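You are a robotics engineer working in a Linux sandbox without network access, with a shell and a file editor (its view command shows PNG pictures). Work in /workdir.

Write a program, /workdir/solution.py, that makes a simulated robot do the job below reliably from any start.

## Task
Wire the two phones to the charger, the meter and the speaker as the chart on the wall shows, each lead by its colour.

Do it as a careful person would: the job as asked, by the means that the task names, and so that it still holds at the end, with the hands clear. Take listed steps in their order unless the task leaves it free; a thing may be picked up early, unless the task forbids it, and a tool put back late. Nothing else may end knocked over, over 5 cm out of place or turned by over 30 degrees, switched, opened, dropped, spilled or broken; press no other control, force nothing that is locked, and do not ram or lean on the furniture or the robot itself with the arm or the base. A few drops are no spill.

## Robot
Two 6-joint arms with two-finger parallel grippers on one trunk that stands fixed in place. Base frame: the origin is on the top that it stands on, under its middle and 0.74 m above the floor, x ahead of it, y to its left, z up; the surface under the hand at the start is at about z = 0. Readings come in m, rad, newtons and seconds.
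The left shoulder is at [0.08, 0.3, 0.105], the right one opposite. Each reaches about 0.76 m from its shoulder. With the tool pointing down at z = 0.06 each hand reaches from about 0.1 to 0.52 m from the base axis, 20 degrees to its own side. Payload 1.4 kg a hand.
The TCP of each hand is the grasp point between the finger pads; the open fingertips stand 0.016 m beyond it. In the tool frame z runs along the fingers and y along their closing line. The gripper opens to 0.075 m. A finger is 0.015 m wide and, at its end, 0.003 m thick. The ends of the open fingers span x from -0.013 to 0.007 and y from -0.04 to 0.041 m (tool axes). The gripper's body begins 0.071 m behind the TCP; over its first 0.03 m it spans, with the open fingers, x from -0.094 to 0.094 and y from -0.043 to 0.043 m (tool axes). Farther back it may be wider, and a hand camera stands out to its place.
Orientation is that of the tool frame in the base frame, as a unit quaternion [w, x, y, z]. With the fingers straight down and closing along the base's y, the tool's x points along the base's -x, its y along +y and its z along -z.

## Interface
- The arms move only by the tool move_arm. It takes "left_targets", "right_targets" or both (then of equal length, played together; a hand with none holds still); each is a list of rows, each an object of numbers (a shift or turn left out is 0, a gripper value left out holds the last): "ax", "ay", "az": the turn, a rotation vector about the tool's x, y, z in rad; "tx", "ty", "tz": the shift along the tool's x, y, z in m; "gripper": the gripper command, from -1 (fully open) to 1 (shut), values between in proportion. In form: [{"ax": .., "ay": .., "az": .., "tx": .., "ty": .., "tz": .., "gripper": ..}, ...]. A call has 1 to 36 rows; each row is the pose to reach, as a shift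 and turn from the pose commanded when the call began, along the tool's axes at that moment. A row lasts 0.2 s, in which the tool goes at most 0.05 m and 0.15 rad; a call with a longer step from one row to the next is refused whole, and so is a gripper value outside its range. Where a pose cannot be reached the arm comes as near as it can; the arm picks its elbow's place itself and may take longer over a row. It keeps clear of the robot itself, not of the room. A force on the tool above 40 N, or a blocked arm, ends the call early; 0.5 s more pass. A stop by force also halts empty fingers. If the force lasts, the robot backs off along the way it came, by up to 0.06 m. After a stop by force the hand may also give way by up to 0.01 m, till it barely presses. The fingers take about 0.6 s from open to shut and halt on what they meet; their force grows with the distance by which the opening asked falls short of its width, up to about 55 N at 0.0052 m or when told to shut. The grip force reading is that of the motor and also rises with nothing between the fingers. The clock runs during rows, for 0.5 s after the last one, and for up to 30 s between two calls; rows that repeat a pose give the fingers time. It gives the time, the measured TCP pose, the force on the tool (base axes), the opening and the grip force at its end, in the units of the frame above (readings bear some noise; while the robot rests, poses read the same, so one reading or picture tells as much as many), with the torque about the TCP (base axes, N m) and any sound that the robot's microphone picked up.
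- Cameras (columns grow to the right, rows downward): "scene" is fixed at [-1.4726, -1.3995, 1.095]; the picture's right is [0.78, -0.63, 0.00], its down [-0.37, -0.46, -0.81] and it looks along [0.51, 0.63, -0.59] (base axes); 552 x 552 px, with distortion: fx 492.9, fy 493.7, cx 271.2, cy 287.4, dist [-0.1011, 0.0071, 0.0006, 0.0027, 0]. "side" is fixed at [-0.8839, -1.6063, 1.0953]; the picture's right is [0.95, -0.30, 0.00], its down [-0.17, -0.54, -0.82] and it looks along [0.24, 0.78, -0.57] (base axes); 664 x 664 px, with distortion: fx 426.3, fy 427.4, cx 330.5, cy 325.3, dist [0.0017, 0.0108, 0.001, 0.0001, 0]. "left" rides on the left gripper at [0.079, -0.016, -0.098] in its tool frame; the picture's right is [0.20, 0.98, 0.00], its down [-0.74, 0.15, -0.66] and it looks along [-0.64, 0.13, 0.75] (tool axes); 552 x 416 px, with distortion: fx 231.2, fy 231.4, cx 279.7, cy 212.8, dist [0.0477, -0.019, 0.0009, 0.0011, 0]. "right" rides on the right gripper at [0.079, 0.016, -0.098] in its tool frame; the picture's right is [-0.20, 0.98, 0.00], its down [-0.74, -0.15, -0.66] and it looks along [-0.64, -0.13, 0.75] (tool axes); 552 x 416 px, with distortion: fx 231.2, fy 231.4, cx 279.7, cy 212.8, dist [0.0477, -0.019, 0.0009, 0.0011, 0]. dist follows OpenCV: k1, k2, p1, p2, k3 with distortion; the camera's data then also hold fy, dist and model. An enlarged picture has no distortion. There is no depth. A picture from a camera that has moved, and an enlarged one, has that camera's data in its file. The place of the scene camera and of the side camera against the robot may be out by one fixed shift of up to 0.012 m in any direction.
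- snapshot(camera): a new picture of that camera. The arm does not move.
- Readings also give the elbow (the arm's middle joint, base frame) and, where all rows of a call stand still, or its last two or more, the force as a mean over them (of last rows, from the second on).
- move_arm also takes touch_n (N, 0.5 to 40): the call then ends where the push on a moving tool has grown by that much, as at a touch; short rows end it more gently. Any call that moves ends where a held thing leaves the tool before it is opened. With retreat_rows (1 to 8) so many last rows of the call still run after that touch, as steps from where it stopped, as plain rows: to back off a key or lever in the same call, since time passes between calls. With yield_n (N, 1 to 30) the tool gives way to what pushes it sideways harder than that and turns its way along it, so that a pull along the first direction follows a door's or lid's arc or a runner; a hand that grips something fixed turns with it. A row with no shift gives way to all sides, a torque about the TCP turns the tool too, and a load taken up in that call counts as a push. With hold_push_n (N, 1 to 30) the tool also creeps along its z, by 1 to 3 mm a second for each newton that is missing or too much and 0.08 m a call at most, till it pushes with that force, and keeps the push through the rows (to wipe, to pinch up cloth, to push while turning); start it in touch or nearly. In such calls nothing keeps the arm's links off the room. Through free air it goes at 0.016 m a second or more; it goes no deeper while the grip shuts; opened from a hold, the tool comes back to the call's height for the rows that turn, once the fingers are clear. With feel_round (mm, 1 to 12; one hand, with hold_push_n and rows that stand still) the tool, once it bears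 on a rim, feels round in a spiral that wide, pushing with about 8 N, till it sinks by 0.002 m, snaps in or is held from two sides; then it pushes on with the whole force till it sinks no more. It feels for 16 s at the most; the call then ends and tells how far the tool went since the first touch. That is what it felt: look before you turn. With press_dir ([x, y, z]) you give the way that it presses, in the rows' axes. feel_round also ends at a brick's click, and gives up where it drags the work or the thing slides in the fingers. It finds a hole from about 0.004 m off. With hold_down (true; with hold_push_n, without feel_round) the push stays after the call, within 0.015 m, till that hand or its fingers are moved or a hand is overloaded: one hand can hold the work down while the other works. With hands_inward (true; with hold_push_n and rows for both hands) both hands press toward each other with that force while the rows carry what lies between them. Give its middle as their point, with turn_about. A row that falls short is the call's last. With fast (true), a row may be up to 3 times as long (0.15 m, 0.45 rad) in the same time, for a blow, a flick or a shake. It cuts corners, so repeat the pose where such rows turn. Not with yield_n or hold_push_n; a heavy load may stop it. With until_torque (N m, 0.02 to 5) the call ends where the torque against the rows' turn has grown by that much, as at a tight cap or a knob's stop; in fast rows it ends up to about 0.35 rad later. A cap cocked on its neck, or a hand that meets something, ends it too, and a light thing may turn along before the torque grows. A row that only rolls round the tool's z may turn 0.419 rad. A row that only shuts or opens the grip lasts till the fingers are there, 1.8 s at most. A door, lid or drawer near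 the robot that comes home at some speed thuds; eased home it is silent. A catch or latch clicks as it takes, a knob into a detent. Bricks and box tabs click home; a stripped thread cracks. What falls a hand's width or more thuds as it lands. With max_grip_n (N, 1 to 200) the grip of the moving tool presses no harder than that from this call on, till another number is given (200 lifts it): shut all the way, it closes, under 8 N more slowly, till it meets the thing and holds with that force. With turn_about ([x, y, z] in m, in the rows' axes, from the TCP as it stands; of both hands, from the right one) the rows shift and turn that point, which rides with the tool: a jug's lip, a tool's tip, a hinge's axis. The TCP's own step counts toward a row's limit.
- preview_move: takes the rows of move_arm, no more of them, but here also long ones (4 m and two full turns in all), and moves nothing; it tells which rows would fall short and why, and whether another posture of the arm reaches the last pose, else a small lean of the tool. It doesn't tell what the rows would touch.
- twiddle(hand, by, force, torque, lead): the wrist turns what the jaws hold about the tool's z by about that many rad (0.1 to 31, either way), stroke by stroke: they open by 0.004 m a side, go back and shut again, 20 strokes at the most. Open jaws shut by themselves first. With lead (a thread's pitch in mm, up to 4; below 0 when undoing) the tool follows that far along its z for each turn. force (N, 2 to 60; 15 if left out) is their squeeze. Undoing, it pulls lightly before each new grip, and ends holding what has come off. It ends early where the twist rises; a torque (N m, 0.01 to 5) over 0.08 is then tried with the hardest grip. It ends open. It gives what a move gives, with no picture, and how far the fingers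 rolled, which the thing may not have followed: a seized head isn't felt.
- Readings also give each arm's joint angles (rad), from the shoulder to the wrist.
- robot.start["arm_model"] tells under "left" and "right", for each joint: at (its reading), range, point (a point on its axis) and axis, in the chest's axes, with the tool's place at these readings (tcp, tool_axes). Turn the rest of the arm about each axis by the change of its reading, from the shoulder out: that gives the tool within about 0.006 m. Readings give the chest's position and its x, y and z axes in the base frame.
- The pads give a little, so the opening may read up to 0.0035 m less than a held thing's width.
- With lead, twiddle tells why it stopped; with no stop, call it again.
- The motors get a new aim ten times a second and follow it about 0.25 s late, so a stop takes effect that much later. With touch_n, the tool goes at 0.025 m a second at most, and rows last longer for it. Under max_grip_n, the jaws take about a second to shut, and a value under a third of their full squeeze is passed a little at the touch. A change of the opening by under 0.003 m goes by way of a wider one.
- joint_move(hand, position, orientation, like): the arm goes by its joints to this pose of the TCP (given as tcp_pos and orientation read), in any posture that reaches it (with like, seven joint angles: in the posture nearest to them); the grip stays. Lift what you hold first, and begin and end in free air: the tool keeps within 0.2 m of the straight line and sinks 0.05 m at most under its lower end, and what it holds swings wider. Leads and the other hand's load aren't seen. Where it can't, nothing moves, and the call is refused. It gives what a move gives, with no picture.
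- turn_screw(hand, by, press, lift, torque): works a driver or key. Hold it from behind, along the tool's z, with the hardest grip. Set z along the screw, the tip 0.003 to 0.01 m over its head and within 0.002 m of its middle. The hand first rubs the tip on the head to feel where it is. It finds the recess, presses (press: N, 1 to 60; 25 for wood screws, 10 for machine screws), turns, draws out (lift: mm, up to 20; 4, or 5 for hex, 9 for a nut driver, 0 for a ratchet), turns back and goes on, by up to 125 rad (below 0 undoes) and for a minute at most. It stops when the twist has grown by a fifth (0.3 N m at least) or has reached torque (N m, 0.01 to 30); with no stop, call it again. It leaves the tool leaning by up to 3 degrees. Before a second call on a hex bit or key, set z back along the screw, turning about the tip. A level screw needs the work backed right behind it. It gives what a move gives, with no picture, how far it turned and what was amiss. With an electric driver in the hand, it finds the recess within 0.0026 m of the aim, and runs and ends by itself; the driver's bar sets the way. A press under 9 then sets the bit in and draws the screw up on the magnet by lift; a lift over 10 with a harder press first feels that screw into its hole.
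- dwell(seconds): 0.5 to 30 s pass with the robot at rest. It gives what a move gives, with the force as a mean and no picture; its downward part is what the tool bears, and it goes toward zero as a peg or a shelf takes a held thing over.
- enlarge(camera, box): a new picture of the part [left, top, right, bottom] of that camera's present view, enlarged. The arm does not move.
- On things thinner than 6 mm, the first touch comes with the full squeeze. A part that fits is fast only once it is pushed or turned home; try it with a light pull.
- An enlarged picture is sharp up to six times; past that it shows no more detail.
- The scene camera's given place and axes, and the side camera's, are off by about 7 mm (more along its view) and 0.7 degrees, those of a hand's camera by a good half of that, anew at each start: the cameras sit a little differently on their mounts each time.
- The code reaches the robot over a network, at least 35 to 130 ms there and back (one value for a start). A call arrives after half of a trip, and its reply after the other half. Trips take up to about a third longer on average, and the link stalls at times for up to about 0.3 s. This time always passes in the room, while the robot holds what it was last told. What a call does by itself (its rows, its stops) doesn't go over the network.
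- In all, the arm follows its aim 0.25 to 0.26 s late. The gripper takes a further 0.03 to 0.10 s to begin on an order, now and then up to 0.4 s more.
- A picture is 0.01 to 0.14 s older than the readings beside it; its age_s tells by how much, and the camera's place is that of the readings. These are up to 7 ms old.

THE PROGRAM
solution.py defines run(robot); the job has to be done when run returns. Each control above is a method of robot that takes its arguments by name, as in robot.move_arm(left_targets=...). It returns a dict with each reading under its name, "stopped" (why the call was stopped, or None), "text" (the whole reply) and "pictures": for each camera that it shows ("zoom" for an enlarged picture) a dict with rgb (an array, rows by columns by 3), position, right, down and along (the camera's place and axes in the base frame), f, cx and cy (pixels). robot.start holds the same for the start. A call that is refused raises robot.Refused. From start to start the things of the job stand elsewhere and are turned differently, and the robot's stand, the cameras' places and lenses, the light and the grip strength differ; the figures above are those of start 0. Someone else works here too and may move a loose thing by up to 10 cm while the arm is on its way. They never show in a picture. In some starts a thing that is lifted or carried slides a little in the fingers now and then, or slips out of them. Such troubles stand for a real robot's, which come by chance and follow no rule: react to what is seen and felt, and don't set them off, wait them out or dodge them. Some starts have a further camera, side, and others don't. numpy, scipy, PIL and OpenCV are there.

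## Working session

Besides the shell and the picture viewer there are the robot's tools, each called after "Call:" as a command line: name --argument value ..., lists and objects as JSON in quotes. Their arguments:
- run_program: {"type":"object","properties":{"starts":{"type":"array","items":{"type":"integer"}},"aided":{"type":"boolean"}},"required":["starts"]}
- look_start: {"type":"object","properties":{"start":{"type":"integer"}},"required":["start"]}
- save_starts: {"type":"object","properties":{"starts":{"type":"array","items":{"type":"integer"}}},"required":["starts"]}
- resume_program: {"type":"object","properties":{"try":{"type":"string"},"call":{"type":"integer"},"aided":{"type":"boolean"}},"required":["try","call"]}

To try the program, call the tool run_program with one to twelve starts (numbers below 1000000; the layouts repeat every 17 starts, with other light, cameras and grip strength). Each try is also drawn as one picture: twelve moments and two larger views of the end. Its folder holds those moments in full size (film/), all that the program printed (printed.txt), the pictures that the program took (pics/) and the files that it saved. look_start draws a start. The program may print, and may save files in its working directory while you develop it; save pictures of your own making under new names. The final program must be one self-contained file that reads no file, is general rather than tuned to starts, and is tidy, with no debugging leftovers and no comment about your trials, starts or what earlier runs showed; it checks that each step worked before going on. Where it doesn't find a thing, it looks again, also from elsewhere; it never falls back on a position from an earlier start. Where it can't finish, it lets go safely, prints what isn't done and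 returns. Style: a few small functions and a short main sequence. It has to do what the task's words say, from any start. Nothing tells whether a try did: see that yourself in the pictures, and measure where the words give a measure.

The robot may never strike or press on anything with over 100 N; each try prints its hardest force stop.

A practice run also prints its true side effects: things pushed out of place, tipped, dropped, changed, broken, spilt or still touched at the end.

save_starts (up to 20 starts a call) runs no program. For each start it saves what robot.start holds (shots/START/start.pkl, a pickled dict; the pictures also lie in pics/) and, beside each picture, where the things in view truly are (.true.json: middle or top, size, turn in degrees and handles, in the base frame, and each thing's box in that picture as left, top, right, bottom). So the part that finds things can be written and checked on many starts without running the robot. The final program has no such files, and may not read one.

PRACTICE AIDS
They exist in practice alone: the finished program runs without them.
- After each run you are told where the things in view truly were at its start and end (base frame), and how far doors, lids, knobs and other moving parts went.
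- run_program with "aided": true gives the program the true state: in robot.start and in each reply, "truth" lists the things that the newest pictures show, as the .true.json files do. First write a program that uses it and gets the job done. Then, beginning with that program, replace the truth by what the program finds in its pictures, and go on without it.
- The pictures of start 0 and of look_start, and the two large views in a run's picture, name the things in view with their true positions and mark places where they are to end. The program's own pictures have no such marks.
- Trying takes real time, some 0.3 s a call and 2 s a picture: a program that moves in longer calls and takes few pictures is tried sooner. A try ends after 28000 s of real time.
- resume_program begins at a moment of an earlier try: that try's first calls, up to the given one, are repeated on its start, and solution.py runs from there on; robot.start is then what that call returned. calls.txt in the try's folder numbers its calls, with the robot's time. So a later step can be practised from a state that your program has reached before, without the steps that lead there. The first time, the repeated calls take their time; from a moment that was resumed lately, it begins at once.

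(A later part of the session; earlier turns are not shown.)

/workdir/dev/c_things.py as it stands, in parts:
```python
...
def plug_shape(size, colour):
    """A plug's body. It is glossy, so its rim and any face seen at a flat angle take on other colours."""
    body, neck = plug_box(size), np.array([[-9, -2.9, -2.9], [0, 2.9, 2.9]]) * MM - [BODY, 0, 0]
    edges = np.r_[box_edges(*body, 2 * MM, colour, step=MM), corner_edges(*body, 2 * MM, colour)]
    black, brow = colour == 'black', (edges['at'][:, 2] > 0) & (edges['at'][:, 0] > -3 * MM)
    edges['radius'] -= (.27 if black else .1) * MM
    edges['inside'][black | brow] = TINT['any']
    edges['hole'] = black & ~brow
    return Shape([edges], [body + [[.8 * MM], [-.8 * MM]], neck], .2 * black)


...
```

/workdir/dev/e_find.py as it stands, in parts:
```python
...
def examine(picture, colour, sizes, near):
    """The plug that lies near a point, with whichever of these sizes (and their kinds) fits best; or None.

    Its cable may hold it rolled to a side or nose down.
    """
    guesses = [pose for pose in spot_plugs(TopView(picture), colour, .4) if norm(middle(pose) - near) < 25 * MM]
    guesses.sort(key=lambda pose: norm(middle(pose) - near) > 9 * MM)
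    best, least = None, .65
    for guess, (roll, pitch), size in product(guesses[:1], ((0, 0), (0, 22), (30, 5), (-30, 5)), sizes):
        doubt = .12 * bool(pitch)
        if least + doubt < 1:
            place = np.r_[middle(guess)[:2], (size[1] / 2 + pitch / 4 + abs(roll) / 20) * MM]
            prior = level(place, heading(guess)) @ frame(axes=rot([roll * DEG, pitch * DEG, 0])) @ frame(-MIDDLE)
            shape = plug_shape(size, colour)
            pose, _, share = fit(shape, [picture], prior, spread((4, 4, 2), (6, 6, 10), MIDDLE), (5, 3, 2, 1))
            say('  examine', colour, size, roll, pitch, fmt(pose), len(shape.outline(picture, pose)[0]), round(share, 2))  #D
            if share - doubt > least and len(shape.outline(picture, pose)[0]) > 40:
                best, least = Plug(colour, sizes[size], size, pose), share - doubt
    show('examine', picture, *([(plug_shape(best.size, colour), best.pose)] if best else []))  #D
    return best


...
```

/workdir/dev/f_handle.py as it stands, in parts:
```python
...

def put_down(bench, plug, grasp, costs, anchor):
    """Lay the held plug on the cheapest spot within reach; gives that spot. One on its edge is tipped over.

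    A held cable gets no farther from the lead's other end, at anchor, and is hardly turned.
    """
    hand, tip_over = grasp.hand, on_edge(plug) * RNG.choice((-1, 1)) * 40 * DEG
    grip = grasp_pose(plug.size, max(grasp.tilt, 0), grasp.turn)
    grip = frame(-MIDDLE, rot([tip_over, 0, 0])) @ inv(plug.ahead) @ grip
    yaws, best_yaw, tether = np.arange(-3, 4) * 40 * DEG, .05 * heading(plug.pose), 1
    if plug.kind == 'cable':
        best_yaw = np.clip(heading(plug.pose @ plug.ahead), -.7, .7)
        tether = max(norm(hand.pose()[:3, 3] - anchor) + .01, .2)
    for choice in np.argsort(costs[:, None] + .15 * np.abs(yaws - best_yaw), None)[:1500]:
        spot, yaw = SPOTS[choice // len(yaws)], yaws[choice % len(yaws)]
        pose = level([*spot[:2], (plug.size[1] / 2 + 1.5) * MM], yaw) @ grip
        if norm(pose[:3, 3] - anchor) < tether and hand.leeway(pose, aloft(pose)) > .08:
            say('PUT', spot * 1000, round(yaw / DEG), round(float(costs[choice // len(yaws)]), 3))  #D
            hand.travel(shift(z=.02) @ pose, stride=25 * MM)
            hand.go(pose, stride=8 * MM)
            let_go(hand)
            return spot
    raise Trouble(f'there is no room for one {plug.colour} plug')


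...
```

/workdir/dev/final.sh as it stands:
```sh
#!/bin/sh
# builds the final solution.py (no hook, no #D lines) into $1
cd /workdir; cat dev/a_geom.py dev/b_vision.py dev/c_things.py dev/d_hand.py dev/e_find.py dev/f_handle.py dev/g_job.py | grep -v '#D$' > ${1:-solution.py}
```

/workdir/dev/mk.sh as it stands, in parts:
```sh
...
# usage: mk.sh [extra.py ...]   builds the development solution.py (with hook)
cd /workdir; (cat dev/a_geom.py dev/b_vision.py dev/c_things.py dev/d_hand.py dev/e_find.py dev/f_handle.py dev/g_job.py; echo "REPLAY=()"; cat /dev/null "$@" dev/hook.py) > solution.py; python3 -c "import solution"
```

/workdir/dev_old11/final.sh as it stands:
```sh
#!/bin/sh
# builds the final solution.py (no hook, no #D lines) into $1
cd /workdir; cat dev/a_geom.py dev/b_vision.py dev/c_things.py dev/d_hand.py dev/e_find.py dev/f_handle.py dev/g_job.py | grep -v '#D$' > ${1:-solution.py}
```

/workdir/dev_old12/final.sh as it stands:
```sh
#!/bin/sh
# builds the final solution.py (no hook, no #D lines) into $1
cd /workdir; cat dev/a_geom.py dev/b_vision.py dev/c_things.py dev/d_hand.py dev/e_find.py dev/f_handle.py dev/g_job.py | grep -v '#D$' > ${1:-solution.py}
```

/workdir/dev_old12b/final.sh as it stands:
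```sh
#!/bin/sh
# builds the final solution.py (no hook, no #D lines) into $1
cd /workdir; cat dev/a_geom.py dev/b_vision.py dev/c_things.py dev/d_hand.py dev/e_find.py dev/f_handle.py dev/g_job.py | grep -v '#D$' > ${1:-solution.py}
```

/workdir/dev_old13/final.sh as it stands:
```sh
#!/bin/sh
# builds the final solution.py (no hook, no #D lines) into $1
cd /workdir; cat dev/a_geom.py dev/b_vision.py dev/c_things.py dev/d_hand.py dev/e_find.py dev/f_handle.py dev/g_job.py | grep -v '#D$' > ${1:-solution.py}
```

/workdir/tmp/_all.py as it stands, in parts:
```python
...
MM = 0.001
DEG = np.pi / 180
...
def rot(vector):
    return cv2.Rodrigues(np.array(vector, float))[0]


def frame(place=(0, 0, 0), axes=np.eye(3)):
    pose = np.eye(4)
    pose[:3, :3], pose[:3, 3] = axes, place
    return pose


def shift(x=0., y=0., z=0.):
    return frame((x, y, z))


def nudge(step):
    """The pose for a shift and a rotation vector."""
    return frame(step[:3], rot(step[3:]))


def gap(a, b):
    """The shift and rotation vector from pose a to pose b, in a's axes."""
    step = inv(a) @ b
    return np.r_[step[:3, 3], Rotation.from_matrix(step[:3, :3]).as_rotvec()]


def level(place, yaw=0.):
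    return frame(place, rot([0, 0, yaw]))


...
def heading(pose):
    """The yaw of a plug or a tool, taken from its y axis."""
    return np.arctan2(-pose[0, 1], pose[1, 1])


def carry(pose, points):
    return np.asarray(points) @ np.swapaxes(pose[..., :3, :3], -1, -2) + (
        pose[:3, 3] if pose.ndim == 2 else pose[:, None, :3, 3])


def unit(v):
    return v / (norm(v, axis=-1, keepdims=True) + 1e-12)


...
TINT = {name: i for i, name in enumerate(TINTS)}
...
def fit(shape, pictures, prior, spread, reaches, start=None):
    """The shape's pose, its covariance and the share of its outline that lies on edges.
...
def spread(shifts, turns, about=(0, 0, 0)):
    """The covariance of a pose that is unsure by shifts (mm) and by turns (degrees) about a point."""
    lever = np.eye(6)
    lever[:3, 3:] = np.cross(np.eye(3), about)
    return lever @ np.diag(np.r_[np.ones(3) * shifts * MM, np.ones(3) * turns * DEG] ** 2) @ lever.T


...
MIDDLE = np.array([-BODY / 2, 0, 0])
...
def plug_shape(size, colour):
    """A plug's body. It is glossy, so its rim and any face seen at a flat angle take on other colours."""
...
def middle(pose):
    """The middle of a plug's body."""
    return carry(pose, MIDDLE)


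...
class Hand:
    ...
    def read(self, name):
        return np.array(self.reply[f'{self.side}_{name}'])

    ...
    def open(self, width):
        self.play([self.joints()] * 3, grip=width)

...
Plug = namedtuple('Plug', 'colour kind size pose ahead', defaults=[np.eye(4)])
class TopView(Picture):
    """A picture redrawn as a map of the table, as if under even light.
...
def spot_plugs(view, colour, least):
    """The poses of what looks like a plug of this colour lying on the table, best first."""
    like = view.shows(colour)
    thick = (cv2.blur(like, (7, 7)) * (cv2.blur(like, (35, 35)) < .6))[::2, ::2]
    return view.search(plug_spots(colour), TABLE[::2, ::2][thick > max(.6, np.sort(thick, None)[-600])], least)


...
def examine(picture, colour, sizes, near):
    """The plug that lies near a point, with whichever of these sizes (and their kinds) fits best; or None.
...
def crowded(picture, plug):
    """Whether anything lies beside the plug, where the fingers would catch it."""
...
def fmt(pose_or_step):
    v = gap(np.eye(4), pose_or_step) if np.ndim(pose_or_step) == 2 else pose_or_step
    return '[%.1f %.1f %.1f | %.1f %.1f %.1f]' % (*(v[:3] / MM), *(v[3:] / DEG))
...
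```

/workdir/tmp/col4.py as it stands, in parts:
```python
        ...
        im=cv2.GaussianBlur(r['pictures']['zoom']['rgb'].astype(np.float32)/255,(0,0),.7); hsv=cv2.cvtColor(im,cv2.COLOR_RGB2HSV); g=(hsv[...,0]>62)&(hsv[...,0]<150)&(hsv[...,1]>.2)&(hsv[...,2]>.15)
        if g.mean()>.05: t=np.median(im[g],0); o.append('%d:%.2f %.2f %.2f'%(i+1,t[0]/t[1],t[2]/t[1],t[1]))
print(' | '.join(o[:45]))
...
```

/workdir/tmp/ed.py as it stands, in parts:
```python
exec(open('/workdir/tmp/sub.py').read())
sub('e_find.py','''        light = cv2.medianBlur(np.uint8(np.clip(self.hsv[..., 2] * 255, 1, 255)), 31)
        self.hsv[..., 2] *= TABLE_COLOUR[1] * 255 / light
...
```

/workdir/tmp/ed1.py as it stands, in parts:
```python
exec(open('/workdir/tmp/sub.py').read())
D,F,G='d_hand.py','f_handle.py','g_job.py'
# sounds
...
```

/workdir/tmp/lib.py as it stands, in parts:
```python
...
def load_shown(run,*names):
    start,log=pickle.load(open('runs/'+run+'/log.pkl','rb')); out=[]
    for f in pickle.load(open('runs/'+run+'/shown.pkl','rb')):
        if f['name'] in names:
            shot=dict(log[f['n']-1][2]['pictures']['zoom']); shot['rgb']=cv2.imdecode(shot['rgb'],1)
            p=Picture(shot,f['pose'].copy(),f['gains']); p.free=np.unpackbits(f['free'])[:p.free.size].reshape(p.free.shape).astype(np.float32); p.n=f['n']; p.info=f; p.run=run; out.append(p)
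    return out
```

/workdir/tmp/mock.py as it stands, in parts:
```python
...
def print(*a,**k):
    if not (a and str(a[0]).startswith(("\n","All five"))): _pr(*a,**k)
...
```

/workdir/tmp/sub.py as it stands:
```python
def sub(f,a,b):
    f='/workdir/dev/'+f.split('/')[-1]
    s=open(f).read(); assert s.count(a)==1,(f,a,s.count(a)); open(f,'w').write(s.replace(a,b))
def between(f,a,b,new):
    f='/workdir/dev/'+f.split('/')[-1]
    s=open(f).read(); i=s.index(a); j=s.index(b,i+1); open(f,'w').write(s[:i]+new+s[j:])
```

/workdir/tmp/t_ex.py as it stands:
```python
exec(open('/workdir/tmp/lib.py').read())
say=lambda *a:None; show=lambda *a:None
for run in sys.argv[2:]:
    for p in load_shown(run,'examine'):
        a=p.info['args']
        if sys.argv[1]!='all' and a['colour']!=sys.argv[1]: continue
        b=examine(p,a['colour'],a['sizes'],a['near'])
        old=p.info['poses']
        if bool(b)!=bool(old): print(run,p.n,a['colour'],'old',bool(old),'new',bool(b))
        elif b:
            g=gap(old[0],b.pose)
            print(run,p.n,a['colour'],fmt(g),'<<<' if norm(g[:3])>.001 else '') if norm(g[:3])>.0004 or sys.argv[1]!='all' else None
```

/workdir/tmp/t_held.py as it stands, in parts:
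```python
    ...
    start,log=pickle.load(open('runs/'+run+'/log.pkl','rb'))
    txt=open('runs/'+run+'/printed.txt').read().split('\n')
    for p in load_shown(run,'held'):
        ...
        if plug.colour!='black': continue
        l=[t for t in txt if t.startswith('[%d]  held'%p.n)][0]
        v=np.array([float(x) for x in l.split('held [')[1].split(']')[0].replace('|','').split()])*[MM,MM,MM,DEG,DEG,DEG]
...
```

View /workdir/tmp/a.png

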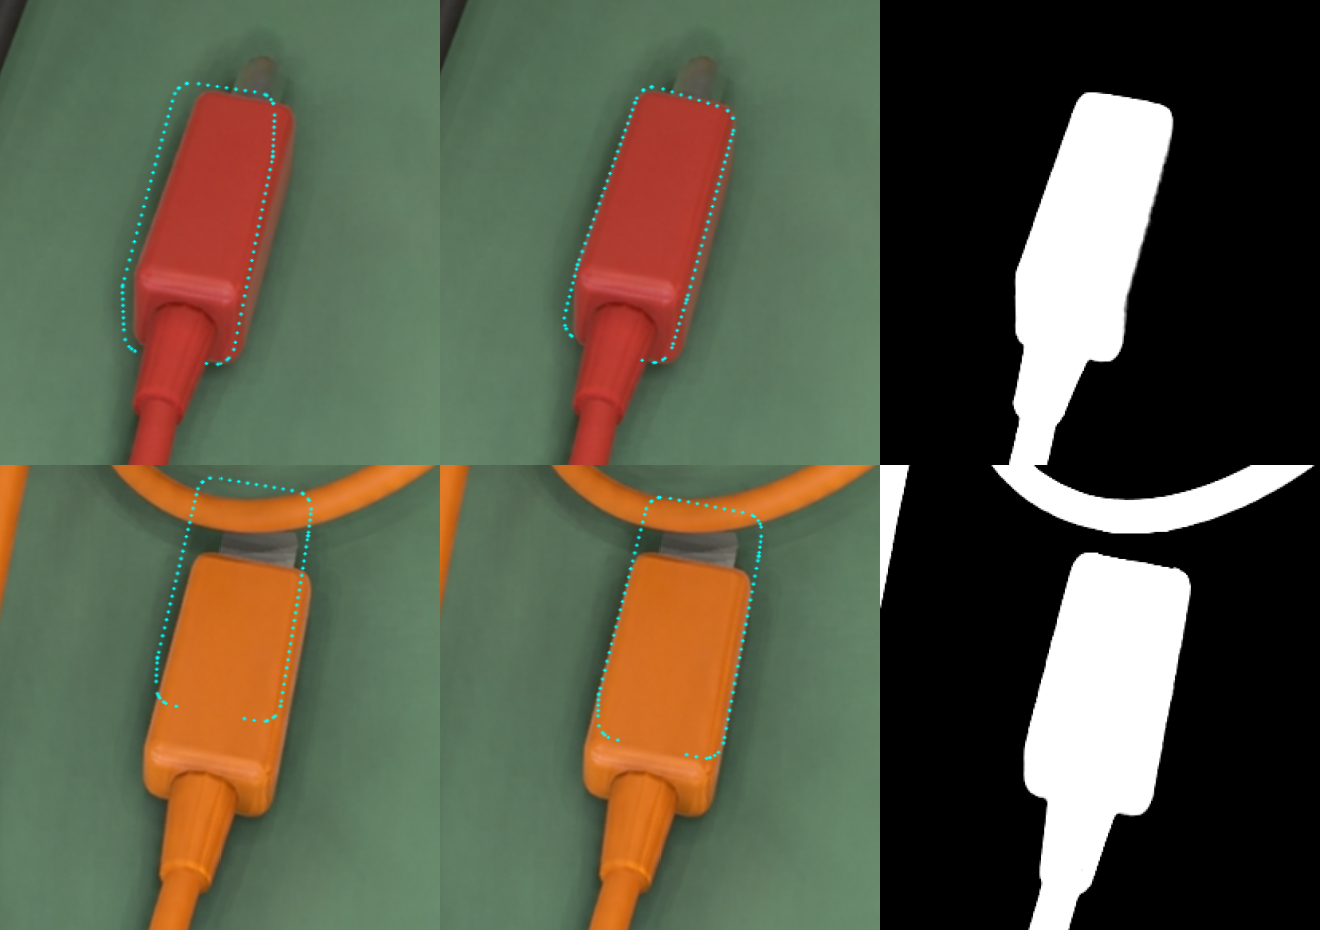

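```bash
cd /workdir; cat tmp/harv.log; cat > tmp/t_g.py <<'E'
exec(open('/workdir/tmp/lib.py').read())
import glob
say=lambda *a:None; show=lambda *a:None
def shape2(size, colour, mode):
    s=plug_shape(size,colour)
    if mode==1: s.glance=.2
    if mode==2:
        e=s.edges; low=(e['at'][:,2]<0)&(np.abs(e['n1'][:,1])+np.abs(e['n2'][:,1])>.4)
        e['inside'][low]=TINT['any']
    if mode==3: s.glance=.12
    return s
rows=[]
for run in sys.argv[1:]:
    for p in load_shown(run,'examine'):
        a=p.info['args']; colour=a['colour']
        if colour!='red': continue
        g=[x for x in spot_plugs(TopView(p),colour,.4) if norm(middle(x)-a['near'])<.025]
        if not g: continue
        size=(11,11); guess=g[0]; place=np.r_[middle(guess)[:2],size[1]/2*MM]; prior=level(place,heading(guess))@frame(-MIDDLE)
        out=[];free=p.free.copy()
        for mode in range(4):
            pose,_,share=fit(shape2(size,colour,mode),[p],prior,spread((4,4,2),(6,6,10),MIDDLE),(5,3,2,1))
            c=crowded(p,Plug(colour,'',size,pose)); p.free=free.copy()
            out.append('%.2f roll %5.1f %s'%(share,np.arcsin(pose[2,1])/DEG,'C' if c else ' '))
        eye=carry(inv(pose),p.pose[:3,3]); s=unit(eye-MIDDLE-[0,np.sign(eye[1])*.0055,0])
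        print(run[-3:],p.n,'d %3.0f gl %.2f'%(norm(eye)/MM,s[1]*np.sign(eye[1])),' | '.join(out))
E
python3 tmp/t_g.py 037_start254 037_start250 036_start204 036_start212 036_start213 036_start210
```

```text
254 296 d 302 gl 0.37 1.00 roll   0.2   | 1.00 roll   0.0   | 1.00 roll   0.2   | 1.00 roll   0.0  
254 297 d 249 gl 0.18 1.00 roll  -0.9   | 0.57 roll  -3.1   | 1.00 roll  -0.9   | 1.00 roll  -0.9  
254 300 d 188 gl 0.12 0.66 roll   8.1   | 0.67 roll   8.0   | 1.00 roll   0.0   | 0.77 roll   0.2  
254 326 d 282 gl 0.16 0.94 roll  -0.4   | 0.94 roll  -0.6   | 1.00 roll  -0.5   | 0.94 roll  -0.4  
254 327 d 273 gl 0.01 1.00 roll  -0.1   | 1.00 roll   1.5   | 1.00 roll  -0.1   | 1.00 roll   1.5  
254 329 d 190 gl 0.11 0.66 roll   9.1   | 0.94 roll  -0.6   | 1.00 roll  -0.5   | 0.80 roll  -0.3  
254 334 d 277 gl 0.16 0.94 roll  -0.5   | 0.93 roll  -0.3   | 1.00 roll  -0.6   | 0.94 roll  -0.5  
254 335 d 270 gl 0.01 0.99 roll  -0.5   | 1.00 roll   0.6   | 1.00 roll  -0.5   | 1.00 roll   0.6  
254 337 d 189 gl 0.10 1.00 roll  -0.5   | 0.94 roll  -0.7   | 1.00 roll  -0.5   | 0.97 roll  -0.5  
254 367 d 290 gl 0.17 1.00 roll   0.1   | 0.93 roll   0.4   | 1.00 roll   0.1   | 1.00 roll   0.1  
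254 380 d 267 gl 0.36 1.00 roll  -0.3   | 1.00 roll  -0.2   | 1.00 roll  -0.3   | 1.00 roll  -0.2  
254 382 d 189 gl 0.11 0.71 roll   7.8   | 0.98 roll  -0.2   | 1.00 roll  -0.5   | 0.79 roll  -0.4  
250 510 d 276 gl 0.23 1.00 roll   0.3   | 1.00 roll   0.3   | 1.00 roll   0.3   | 1.00 roll   0.3  
250 511 d 272 gl 0.01 1.00 roll  -0.4   | 0.99 roll   1.5   | 1.00 roll  -0.4   | 0.99 roll   1.5  
250 513 d 185 gl 0.01 1.00 roll  -0.5   | 0.86 roll   0.1   | 1.00 roll  -0.5   | 0.87 roll   2.3  
250 537 d 283 gl 0.08 1.00 roll   0.4 C | 0.93 roll   0.2 C | 1.00 roll   0.4 C | 0.93 roll   0.2 C
250 538 d 286 gl 0.27 1.00 roll  -0.8   | 1.00 roll  -0.8   | 1.00 roll  -0.8   | 1.00 roll  -0.8  
250 540 d 189 gl 0.05 1.00 roll  -0.7   | 0.94 roll  -0.8   | 1.00 roll  -0.7   | 0.94 roll  -0.7  
250 570 d 294 gl -0.00 0.68 roll  -4.4 C | 0.74 roll  -2.2 C | 0.76 roll  -4.8 C | 0.69 roll  -4.0 C
250 572 d 186 gl 0.00 1.00 roll  -0.7   | 0.97 roll   1.4   | 1.00 roll  -0.7   | 0.97 roll   1.4  
204 168 d 272 gl 0.13 0.85 roll  -1.5   | 0.97 roll   0.1   | 1.00 roll   0.1   | 0.97 roll   0.0  
204 169 d 284 gl 0.32 1.00 roll  -0.0   | 1.00 roll   0.0   | 1.00 roll  -0.0   | 1.00 roll   0.0  
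204 172 d 172 gl 0.08 0.73 roll   5.3   | 0.90 roll  -1.0   | 1.00 roll  -0.5   | 0.89 roll  -1.0  
204 195 d 316 gl 0.14 1.00 roll   0.1   | 0.93 roll  -0.9   | 1.00 roll   0.1   | 1.00 roll   0.1  
204 196 d 311 gl 0.13 1.00 roll   0.4   | 0.89 roll  -0.3   | 1.00 roll   0.4   | 1.00 roll   0.4  
204 199 d 171 gl 0.01 1.00 roll  -0.6   | 0.93 roll   2.2   | 1.00 roll  -0.6   | 0.93 roll   2.2  
204 233 d 277 gl 0.26 1.00 roll   0.7   | 1.00 roll   0.7   | 1.00 roll   0.7   | 1.00 roll   0.7  
204 235 d 174 gl 0.01 1.00 roll  -0.6 C | 0.92 roll   2.5 C | 1.00 roll  -0.6 C | 0.92 roll   2.5 C
204 247 d 284 gl 0.17 1.00 roll  -0.1   | 0.83 roll   0.3   | 1.00 roll  -0.1   | 1.00 roll  -0.1  
204 249 d 171 gl 0.01 1.00 roll  -0.4   | 0.94 roll   2.7   | 1.00 roll  -0.4   | 0.96 roll   2.7  
212 200 d 272 gl 0.10 0.72 roll  -7.3   | 0.95 roll   0.5   | 1.00 roll  -0.1   | 0.97 roll   0.4  
212 201 d 282 gl 0.27 1.00 roll  -0.0   | 0.99 roll  -0.1   | 1.00 roll   0.0   | 1.00 roll  -0.0  
212 203 d 194 gl 0.07 0.99 roll  -0.1   | 0.92 roll  -0.5   | 0.99 roll  -0.1   | 0.92 roll  -0.5  
212 361 d 269 gl 0.01 1.00 roll  -0.8   | 1.00 roll   0.7   | 1.00 roll  -0.8   | 1.00 roll   0.7  
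212 362 d 275 gl 0.18 1.00 roll  -0.2   | 0.90 roll  -0.1   | 1.00 roll  -0.2   | 1.00 roll  -0.2  
212 364 d 194 gl 0.06 1.00 roll  -0.4   | 0.89 roll  -0.6   | 1.00 roll  -0.4   | 0.89 roll  -0.6  
212 388 d 269 gl -0.02 0.76 roll -10.4   | 0.76 roll -10.5   | 1.00 roll   0.2   | 0.77 roll -10.4  
212 389 d 289 gl 0.04 0.67 roll   8.6 C | 0.74 roll   3.7 C | 1.00 roll  -0.8 C | 0.73 roll   5.6 C
212 391 d 187 gl 0.04 1.00 roll  -0.4 C | 0.92 roll   1.7 C | 1.00 roll  -0.4 C | 0.83 roll  -0.0 C
212 403 d 289 gl 0.24 1.00 roll  -0.3   | 1.00 roll  -0.2   | 1.00 roll  -0.3   | 1.00 roll  -0.2  
212 404 d 284 gl -0.01 0.96 roll  -1.2   | 0.97 roll   0.6   | 0.99 roll   0.6   | 0.97 roll   0.6  
212 406 d 191 gl 0.07 1.00 roll   0.0   | 0.93 roll  -0.6   | 1.00 roll   0.0   | 0.93 roll  -0.5  
212 438 d 309 gl 0.01 0.73 roll  -0.5   | 0.96 roll   1.5   | 0.73 roll  -0.3   | 0.93 roll   1.5  
212 440 d 196 gl 0.07 1.00 roll  -0.8   | 0.92 roll  -1.2   | 1.00 roll  -0.8   | 0.92 roll  -1.2  
213 369 d 269 gl 0.01 1.00 roll  -0.8   | 0.99 roll   0.4   | 1.00 roll  -0.8   | 0.99 roll   0.4  
213 370 d 278 gl -0.00 0.77 roll -10.9   | 0.75 roll  -9.7   | 1.00 roll  -0.5   | 0.75 roll  -9.9  
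213 372 d 180 gl 0.07 1.00 roll   0.1   | 0.93 roll  -0.8   | 1.00 roll   0.1   | 0.93 roll  -0.8  
213 397 d 276 gl 0.01 0.99 roll  -0.9   | 0.99 roll   0.5   | 0.99 roll  -0.9   | 0.99 roll   0.5  
213 398 d 281 gl 0.16 1.00 roll  -0.3   | 0.93 roll  -0.3   | 1.00 roll  -0.3   | 1.00 roll  -0.3  
213 400 d 178 gl 0.06 1.00 roll  -0.4   | 0.90 roll  -0.7   | 1.00 roll  -0.4   | 0.89 roll  -0.6  
213 430 d 276 gl 0.18 1.00 roll   0.5   | 0.64 roll   2.0   | 1.00 roll   0.5   | 1.00 roll   0.5  
213 432 d 177 gl 0.00 1.00 roll  -0.8   | 1.00 roll   1.0   | 1.00 roll  -0.8   | 1.00 roll   0.9  
210 168 d 311 gl 0.32 1.00 roll   0.7   | 1.00 roll   0.7   | 1.00 roll   0.7   | 1.00 roll   0.7  
210 169 d 300 gl 0.15 1.00 roll   0.4   | 0.64 roll   0.0   | 1.00 roll   0.4   | 1.00 roll   0.3  
210 172 d 191 gl 0.09 1.00 roll  -0.2   | 0.91 roll  -0.4   | 1.00 roll  -0.3   | 0.91 roll  -0.4  
210 196 d 280 gl 0.23 1.00 roll  -0.5   | 1.00 roll  -0.5   | 1.00 roll  -0.5   | 1.00 roll  -0.5  
210 197 d 270 gl 0.08 1.00 roll  -0.2   | 0.92 roll  -0.5   | 1.00 roll  -0.2   | 0.91 roll  -0.5  
210 199 d 196 gl 0.09 1.00 roll  -0.6   | 0.91 roll  -0.9   | 1.00 roll  -0.6   | 0.91 roll  -0.9  
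210 231 d 268 gl 0.15 1.00 roll   0.3   | 0.89 roll   0.4   | 1.00 roll   0.3   | 1.00 roll   0.3  
210 233 d 192 gl 0.09 1.00 roll  -0.7   | 0.89 roll  -1.6   | 1.00 roll  -0.7   | 0.89 roll  -1.6  
```

```bash
cd /workdir; cat tmp/harv.log; cat > tmp/t_g2.py <<'E'
exec(open('/workdir/tmp/lib.py').read())
S=[]
say=lambda *a:S.append(a); show=lambda *a:None
old_shape=plug_shape
def new_shape(size, colour):
    s=old_shape(size,colour)
    e=s.edges; low=(e['at'][:,2]<0)&(np.abs(e['n1'][:,1])+np.abs(e['n2'][:,1])>.4)
    e['inside'][low]=TINT['any']
    return s
tot=Counter(); sh={}
for run in sys.argv[1:]:
    txt=open('runs/'+run+'/printed.txt').read().split('\n')
    for p in load_shown(run,'examine','held'):
        a=p.info['args']
        if p.info['name']=='held':
            plug=Plug(*a['plug'])
            if plug.colour=='black': continue
            l=[t for t in txt if t.startswith('[%d]  held'%p.n)][0]
            v=np.array([float(x) for x in l.split('held [')[1].split(']')[0].replace('|','').split()])*[MM,MM,MM,DEG,DEG,DEG]
            prior=p.info['poses'][0]@inv(nudge(v))
            r=[fit(f(plug.size,plug.colour),[p],prior,spread((3.5,.4,2),(1,3,.7),MIDDLE),(5,3,2,1,1)) for f in (old_shape,new_shape)]
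            d=gap(r[0][0]@shift(.01),r[1][0]@shift(.01)); tot['held']+=1
            if norm(d[1:3])>.00015: print('HELD',run[-3:],p.n,plug.colour,fmt(d),'%.2f %.2f'%(r[0][2],r[1][2]))
            continue
        colour=a['colour']
        if colour in('black','red'): continue
        r=[];q=[]
        for plug_shape in (old_shape,new_shape):
            S.clear(); r.append(examine(p,colour,a['sizes'],a['near']))
            best={}
            for s in S: best[s[2]]=max(best.get(s[2],0),s[-1]-.12*bool(s[4]))
            q.append(sorted(best.values())[::-1]+[0,0])
        tot[colour]+=1; sh.setdefault(colour,[]).append((q[0][0],q[1][0],q[0][1],q[1][1]))
        if bool(r[0])!=bool(r[1]) or r[0] and (r[0].size!=r[1].size or norm(gap(r[0].pose,r[1].pose)*[1,1,1,.01,.01,.01])>.001):
            print(run[-3:],p.n,colour,*['%s %s %.2f %.2f'%(b.size,fmt(b.pose),*qq[:2]) if b else 'None %.2f'%qq[0] for b,qq in zip(r,q)],sep='  ')
print(tot,{c:np.mean(v,0) for c,v in sh.items()})
E
time python3 tmp/t_g2.py 037_start254 037_start250 036_start204 036_start212 036_start213 036_start210 037_start246
```

```text
254  70  purple  (9, 16) [-117.9 -169.7 8.1 | -12.0 -8.1 34.3] 0.68 0.61  (8, 13) [-120.1 -171.3 8.9 | -24.9 -10.5 33.9] 0.68 0.66
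HELD 254 344 red [-0.6 -0.1 0.1 | -0.2 0.1 0.1] 0.96 0.98
250  249  orange  (13, 8) [-113.9 -22.6 3.3 | -0.9 0.8 -11.3] 0.99 0.00  (13, 8) [-110.8 -23.1 2.2 | -0.9 3.5 -10.9] 0.78 0.00
HELD 250 446 purple [1.3 -0.3 -0.2 | 0.1 -0.6 -0.3] 0.66 0.72
250  703  blue  (13, 8) [-72.4 100.6 4.1 | 0.6 10.1 21.6] 0.89 0.35  (13, 8) [-76.0 99.3 5.6 | -4.1 19.5 20.9] 0.88 0.64
HELD 204 637 purple [0.6 -0.1 -0.2 | -0.0 -0.1 0.1] 0.93 0.93
HELD 210 537 orange [0.2 0.2 -0.0 | 0.0 -0.1 0.5] 0.69 0.72Traceback (most recent call last):
  File "/workdir/tmp/t_g2.py", line 13, in <module>
    for p in load_shown(run,'examine','held'):
             ~~~~~~~~~~^^^^^^^^^^^^^^^^^^^^^^
  File "<string>", line 21, in load_shown
FileNotFoundError: [Errno 2] No such file or directory: 'runs/037_start246/shown.pkl'

real	0m51.069s
user	0m48.602s
sys	0m0.473s
```

```bash
cd /workdir; python3 - <<'E'
exec(open('/workdir/tmp/sub.py').read())
sub('c_things.py',"""    black, brow = colour == 'black', (edges['at'][:, 2] > 0) & (edges['at'][:, 0] > -3 * MM)
    edges['radius'] -= (.27 if black else .1) * MM
    edges['inside'][black | brow] = TINT['any']
""","""    black, (x, y, z) = colour == 'black', edges['at'].T / MM
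    brow, flank = (z > 0) & (x > -3), (z < 0) & (np.abs(y) > size[0] / 2 - 2.1)
    edges['radius'] -= (.27 if black else .1) * MM
    edges['inside'][black | brow | flank & (colour == 'red')] = TINT['any']
""")
between('e_find.py',"    best, least = None, .65\n","            shape = plug_shape(size, colour)","""    starts = [(place[:2], heading(guess)) for guess in guesses[:1] for place in (middle(guess), near)]
    best, least = None, .65
    for (roll, pitch), (place, yaw), size in product(((0, 0), (0, 22), (30, 5), (-30, 5)), starts, sizes):
        doubt = .12 * bool(pitch)
        if least + doubt < .98:
            height = (size[1] / 2 + pitch / 4 + abs(roll) / 20) * MM
            prior = level([*place, height], yaw) @ frame(axes=rot([roll * DEG, pitch * DEG, 0])) @ frame(-MIDDLE)
""")
sub('f_handle.py',"def put_down(bench, plug, grasp, costs, anchor):","def put_down(plug, grasp, costs, anchor):")
sub('g_job.py',"put_down(bench, plug,","put_down(plug,")
E
cat tmp/harv.log; time python3 tmp/t_ex.py all 037_start254 037_start250 036_start204 036_start212 036_start213 036_start210 | grep -E '<<<|old'
```

```text
036_start216 174 714 90
037_start254 70 purple [1.6 0.1 0.6 | 1.2 2.5 -0.1] <<<
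037_start254 300 red [-3.8 -0.5 0.5 | -8.0 8.5 0.9] <<<
037_start254 329 red old False new True
037_start254 382 red [-1.3 -0.6 1.5 | -8.3 -0.6 -0.2] <<<
037_start250 228 orange [-1.7 -0.9 3.2 | -18.5 -2.4 -1.0] <<<
037_start250 242 orange old False new True
037_start250 570 red [-2.8 0.2 -2.1 | 5.7 4.9 -0.7] <<<
036_start204 69 black [-0.5 -0.3 0.8 | -0.7 0.6 0.0] <<<
036_start204 168 red [-0.9 0.3 1.5 | 1.5 -1.1 -0.0] <<<
036_start204 472 blue old True new False
036_start212 200 red [-1.9 0.3 -1.8 | 7.2 3.4 -0.5] <<<
036_start212 388 red [-3.5 0.6 -0.5 | 10.5 5.8 -0.7] <<<
036_start212 389 red [-3.6 -0.5 -0.6 | -9.5 3.7 0.5] <<<
036_start212 438 red [6.9 0.2 -1.6 | -0.0 4.1 0.5] <<<
036_start212 506 blue old False new True
036_start212 512 blue [-14.9 21.4 -0.7 | -6.6 3.5 26.1] <<<
036_start213 71 black [-0.1 1.8 0.3 | 41.1 -2.1 -0.1] <<<
036_start213 370 red [-4.2 0.6 0.9 | 10.4 4.7 -0.6] <<<
real	0m39.510s
user	0m37.886s
sys	0m0.564s
```

```bash
cd /workdir; pkill xargs; pkill -f harv2; sh dev/final.sh; awk 'length>120' solution.py; python3 -c "
import importlib.util as u; s=u.spec_from_file_location('s','solution.py'); m=u.module_from_spec(s); s.loader.exec_module(m); print(m.run)"; cp -r dev dev_old14; cp solution.py tmp/clean_038.py
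```

```text
<function run at 0x7f1ed33fc360>
```

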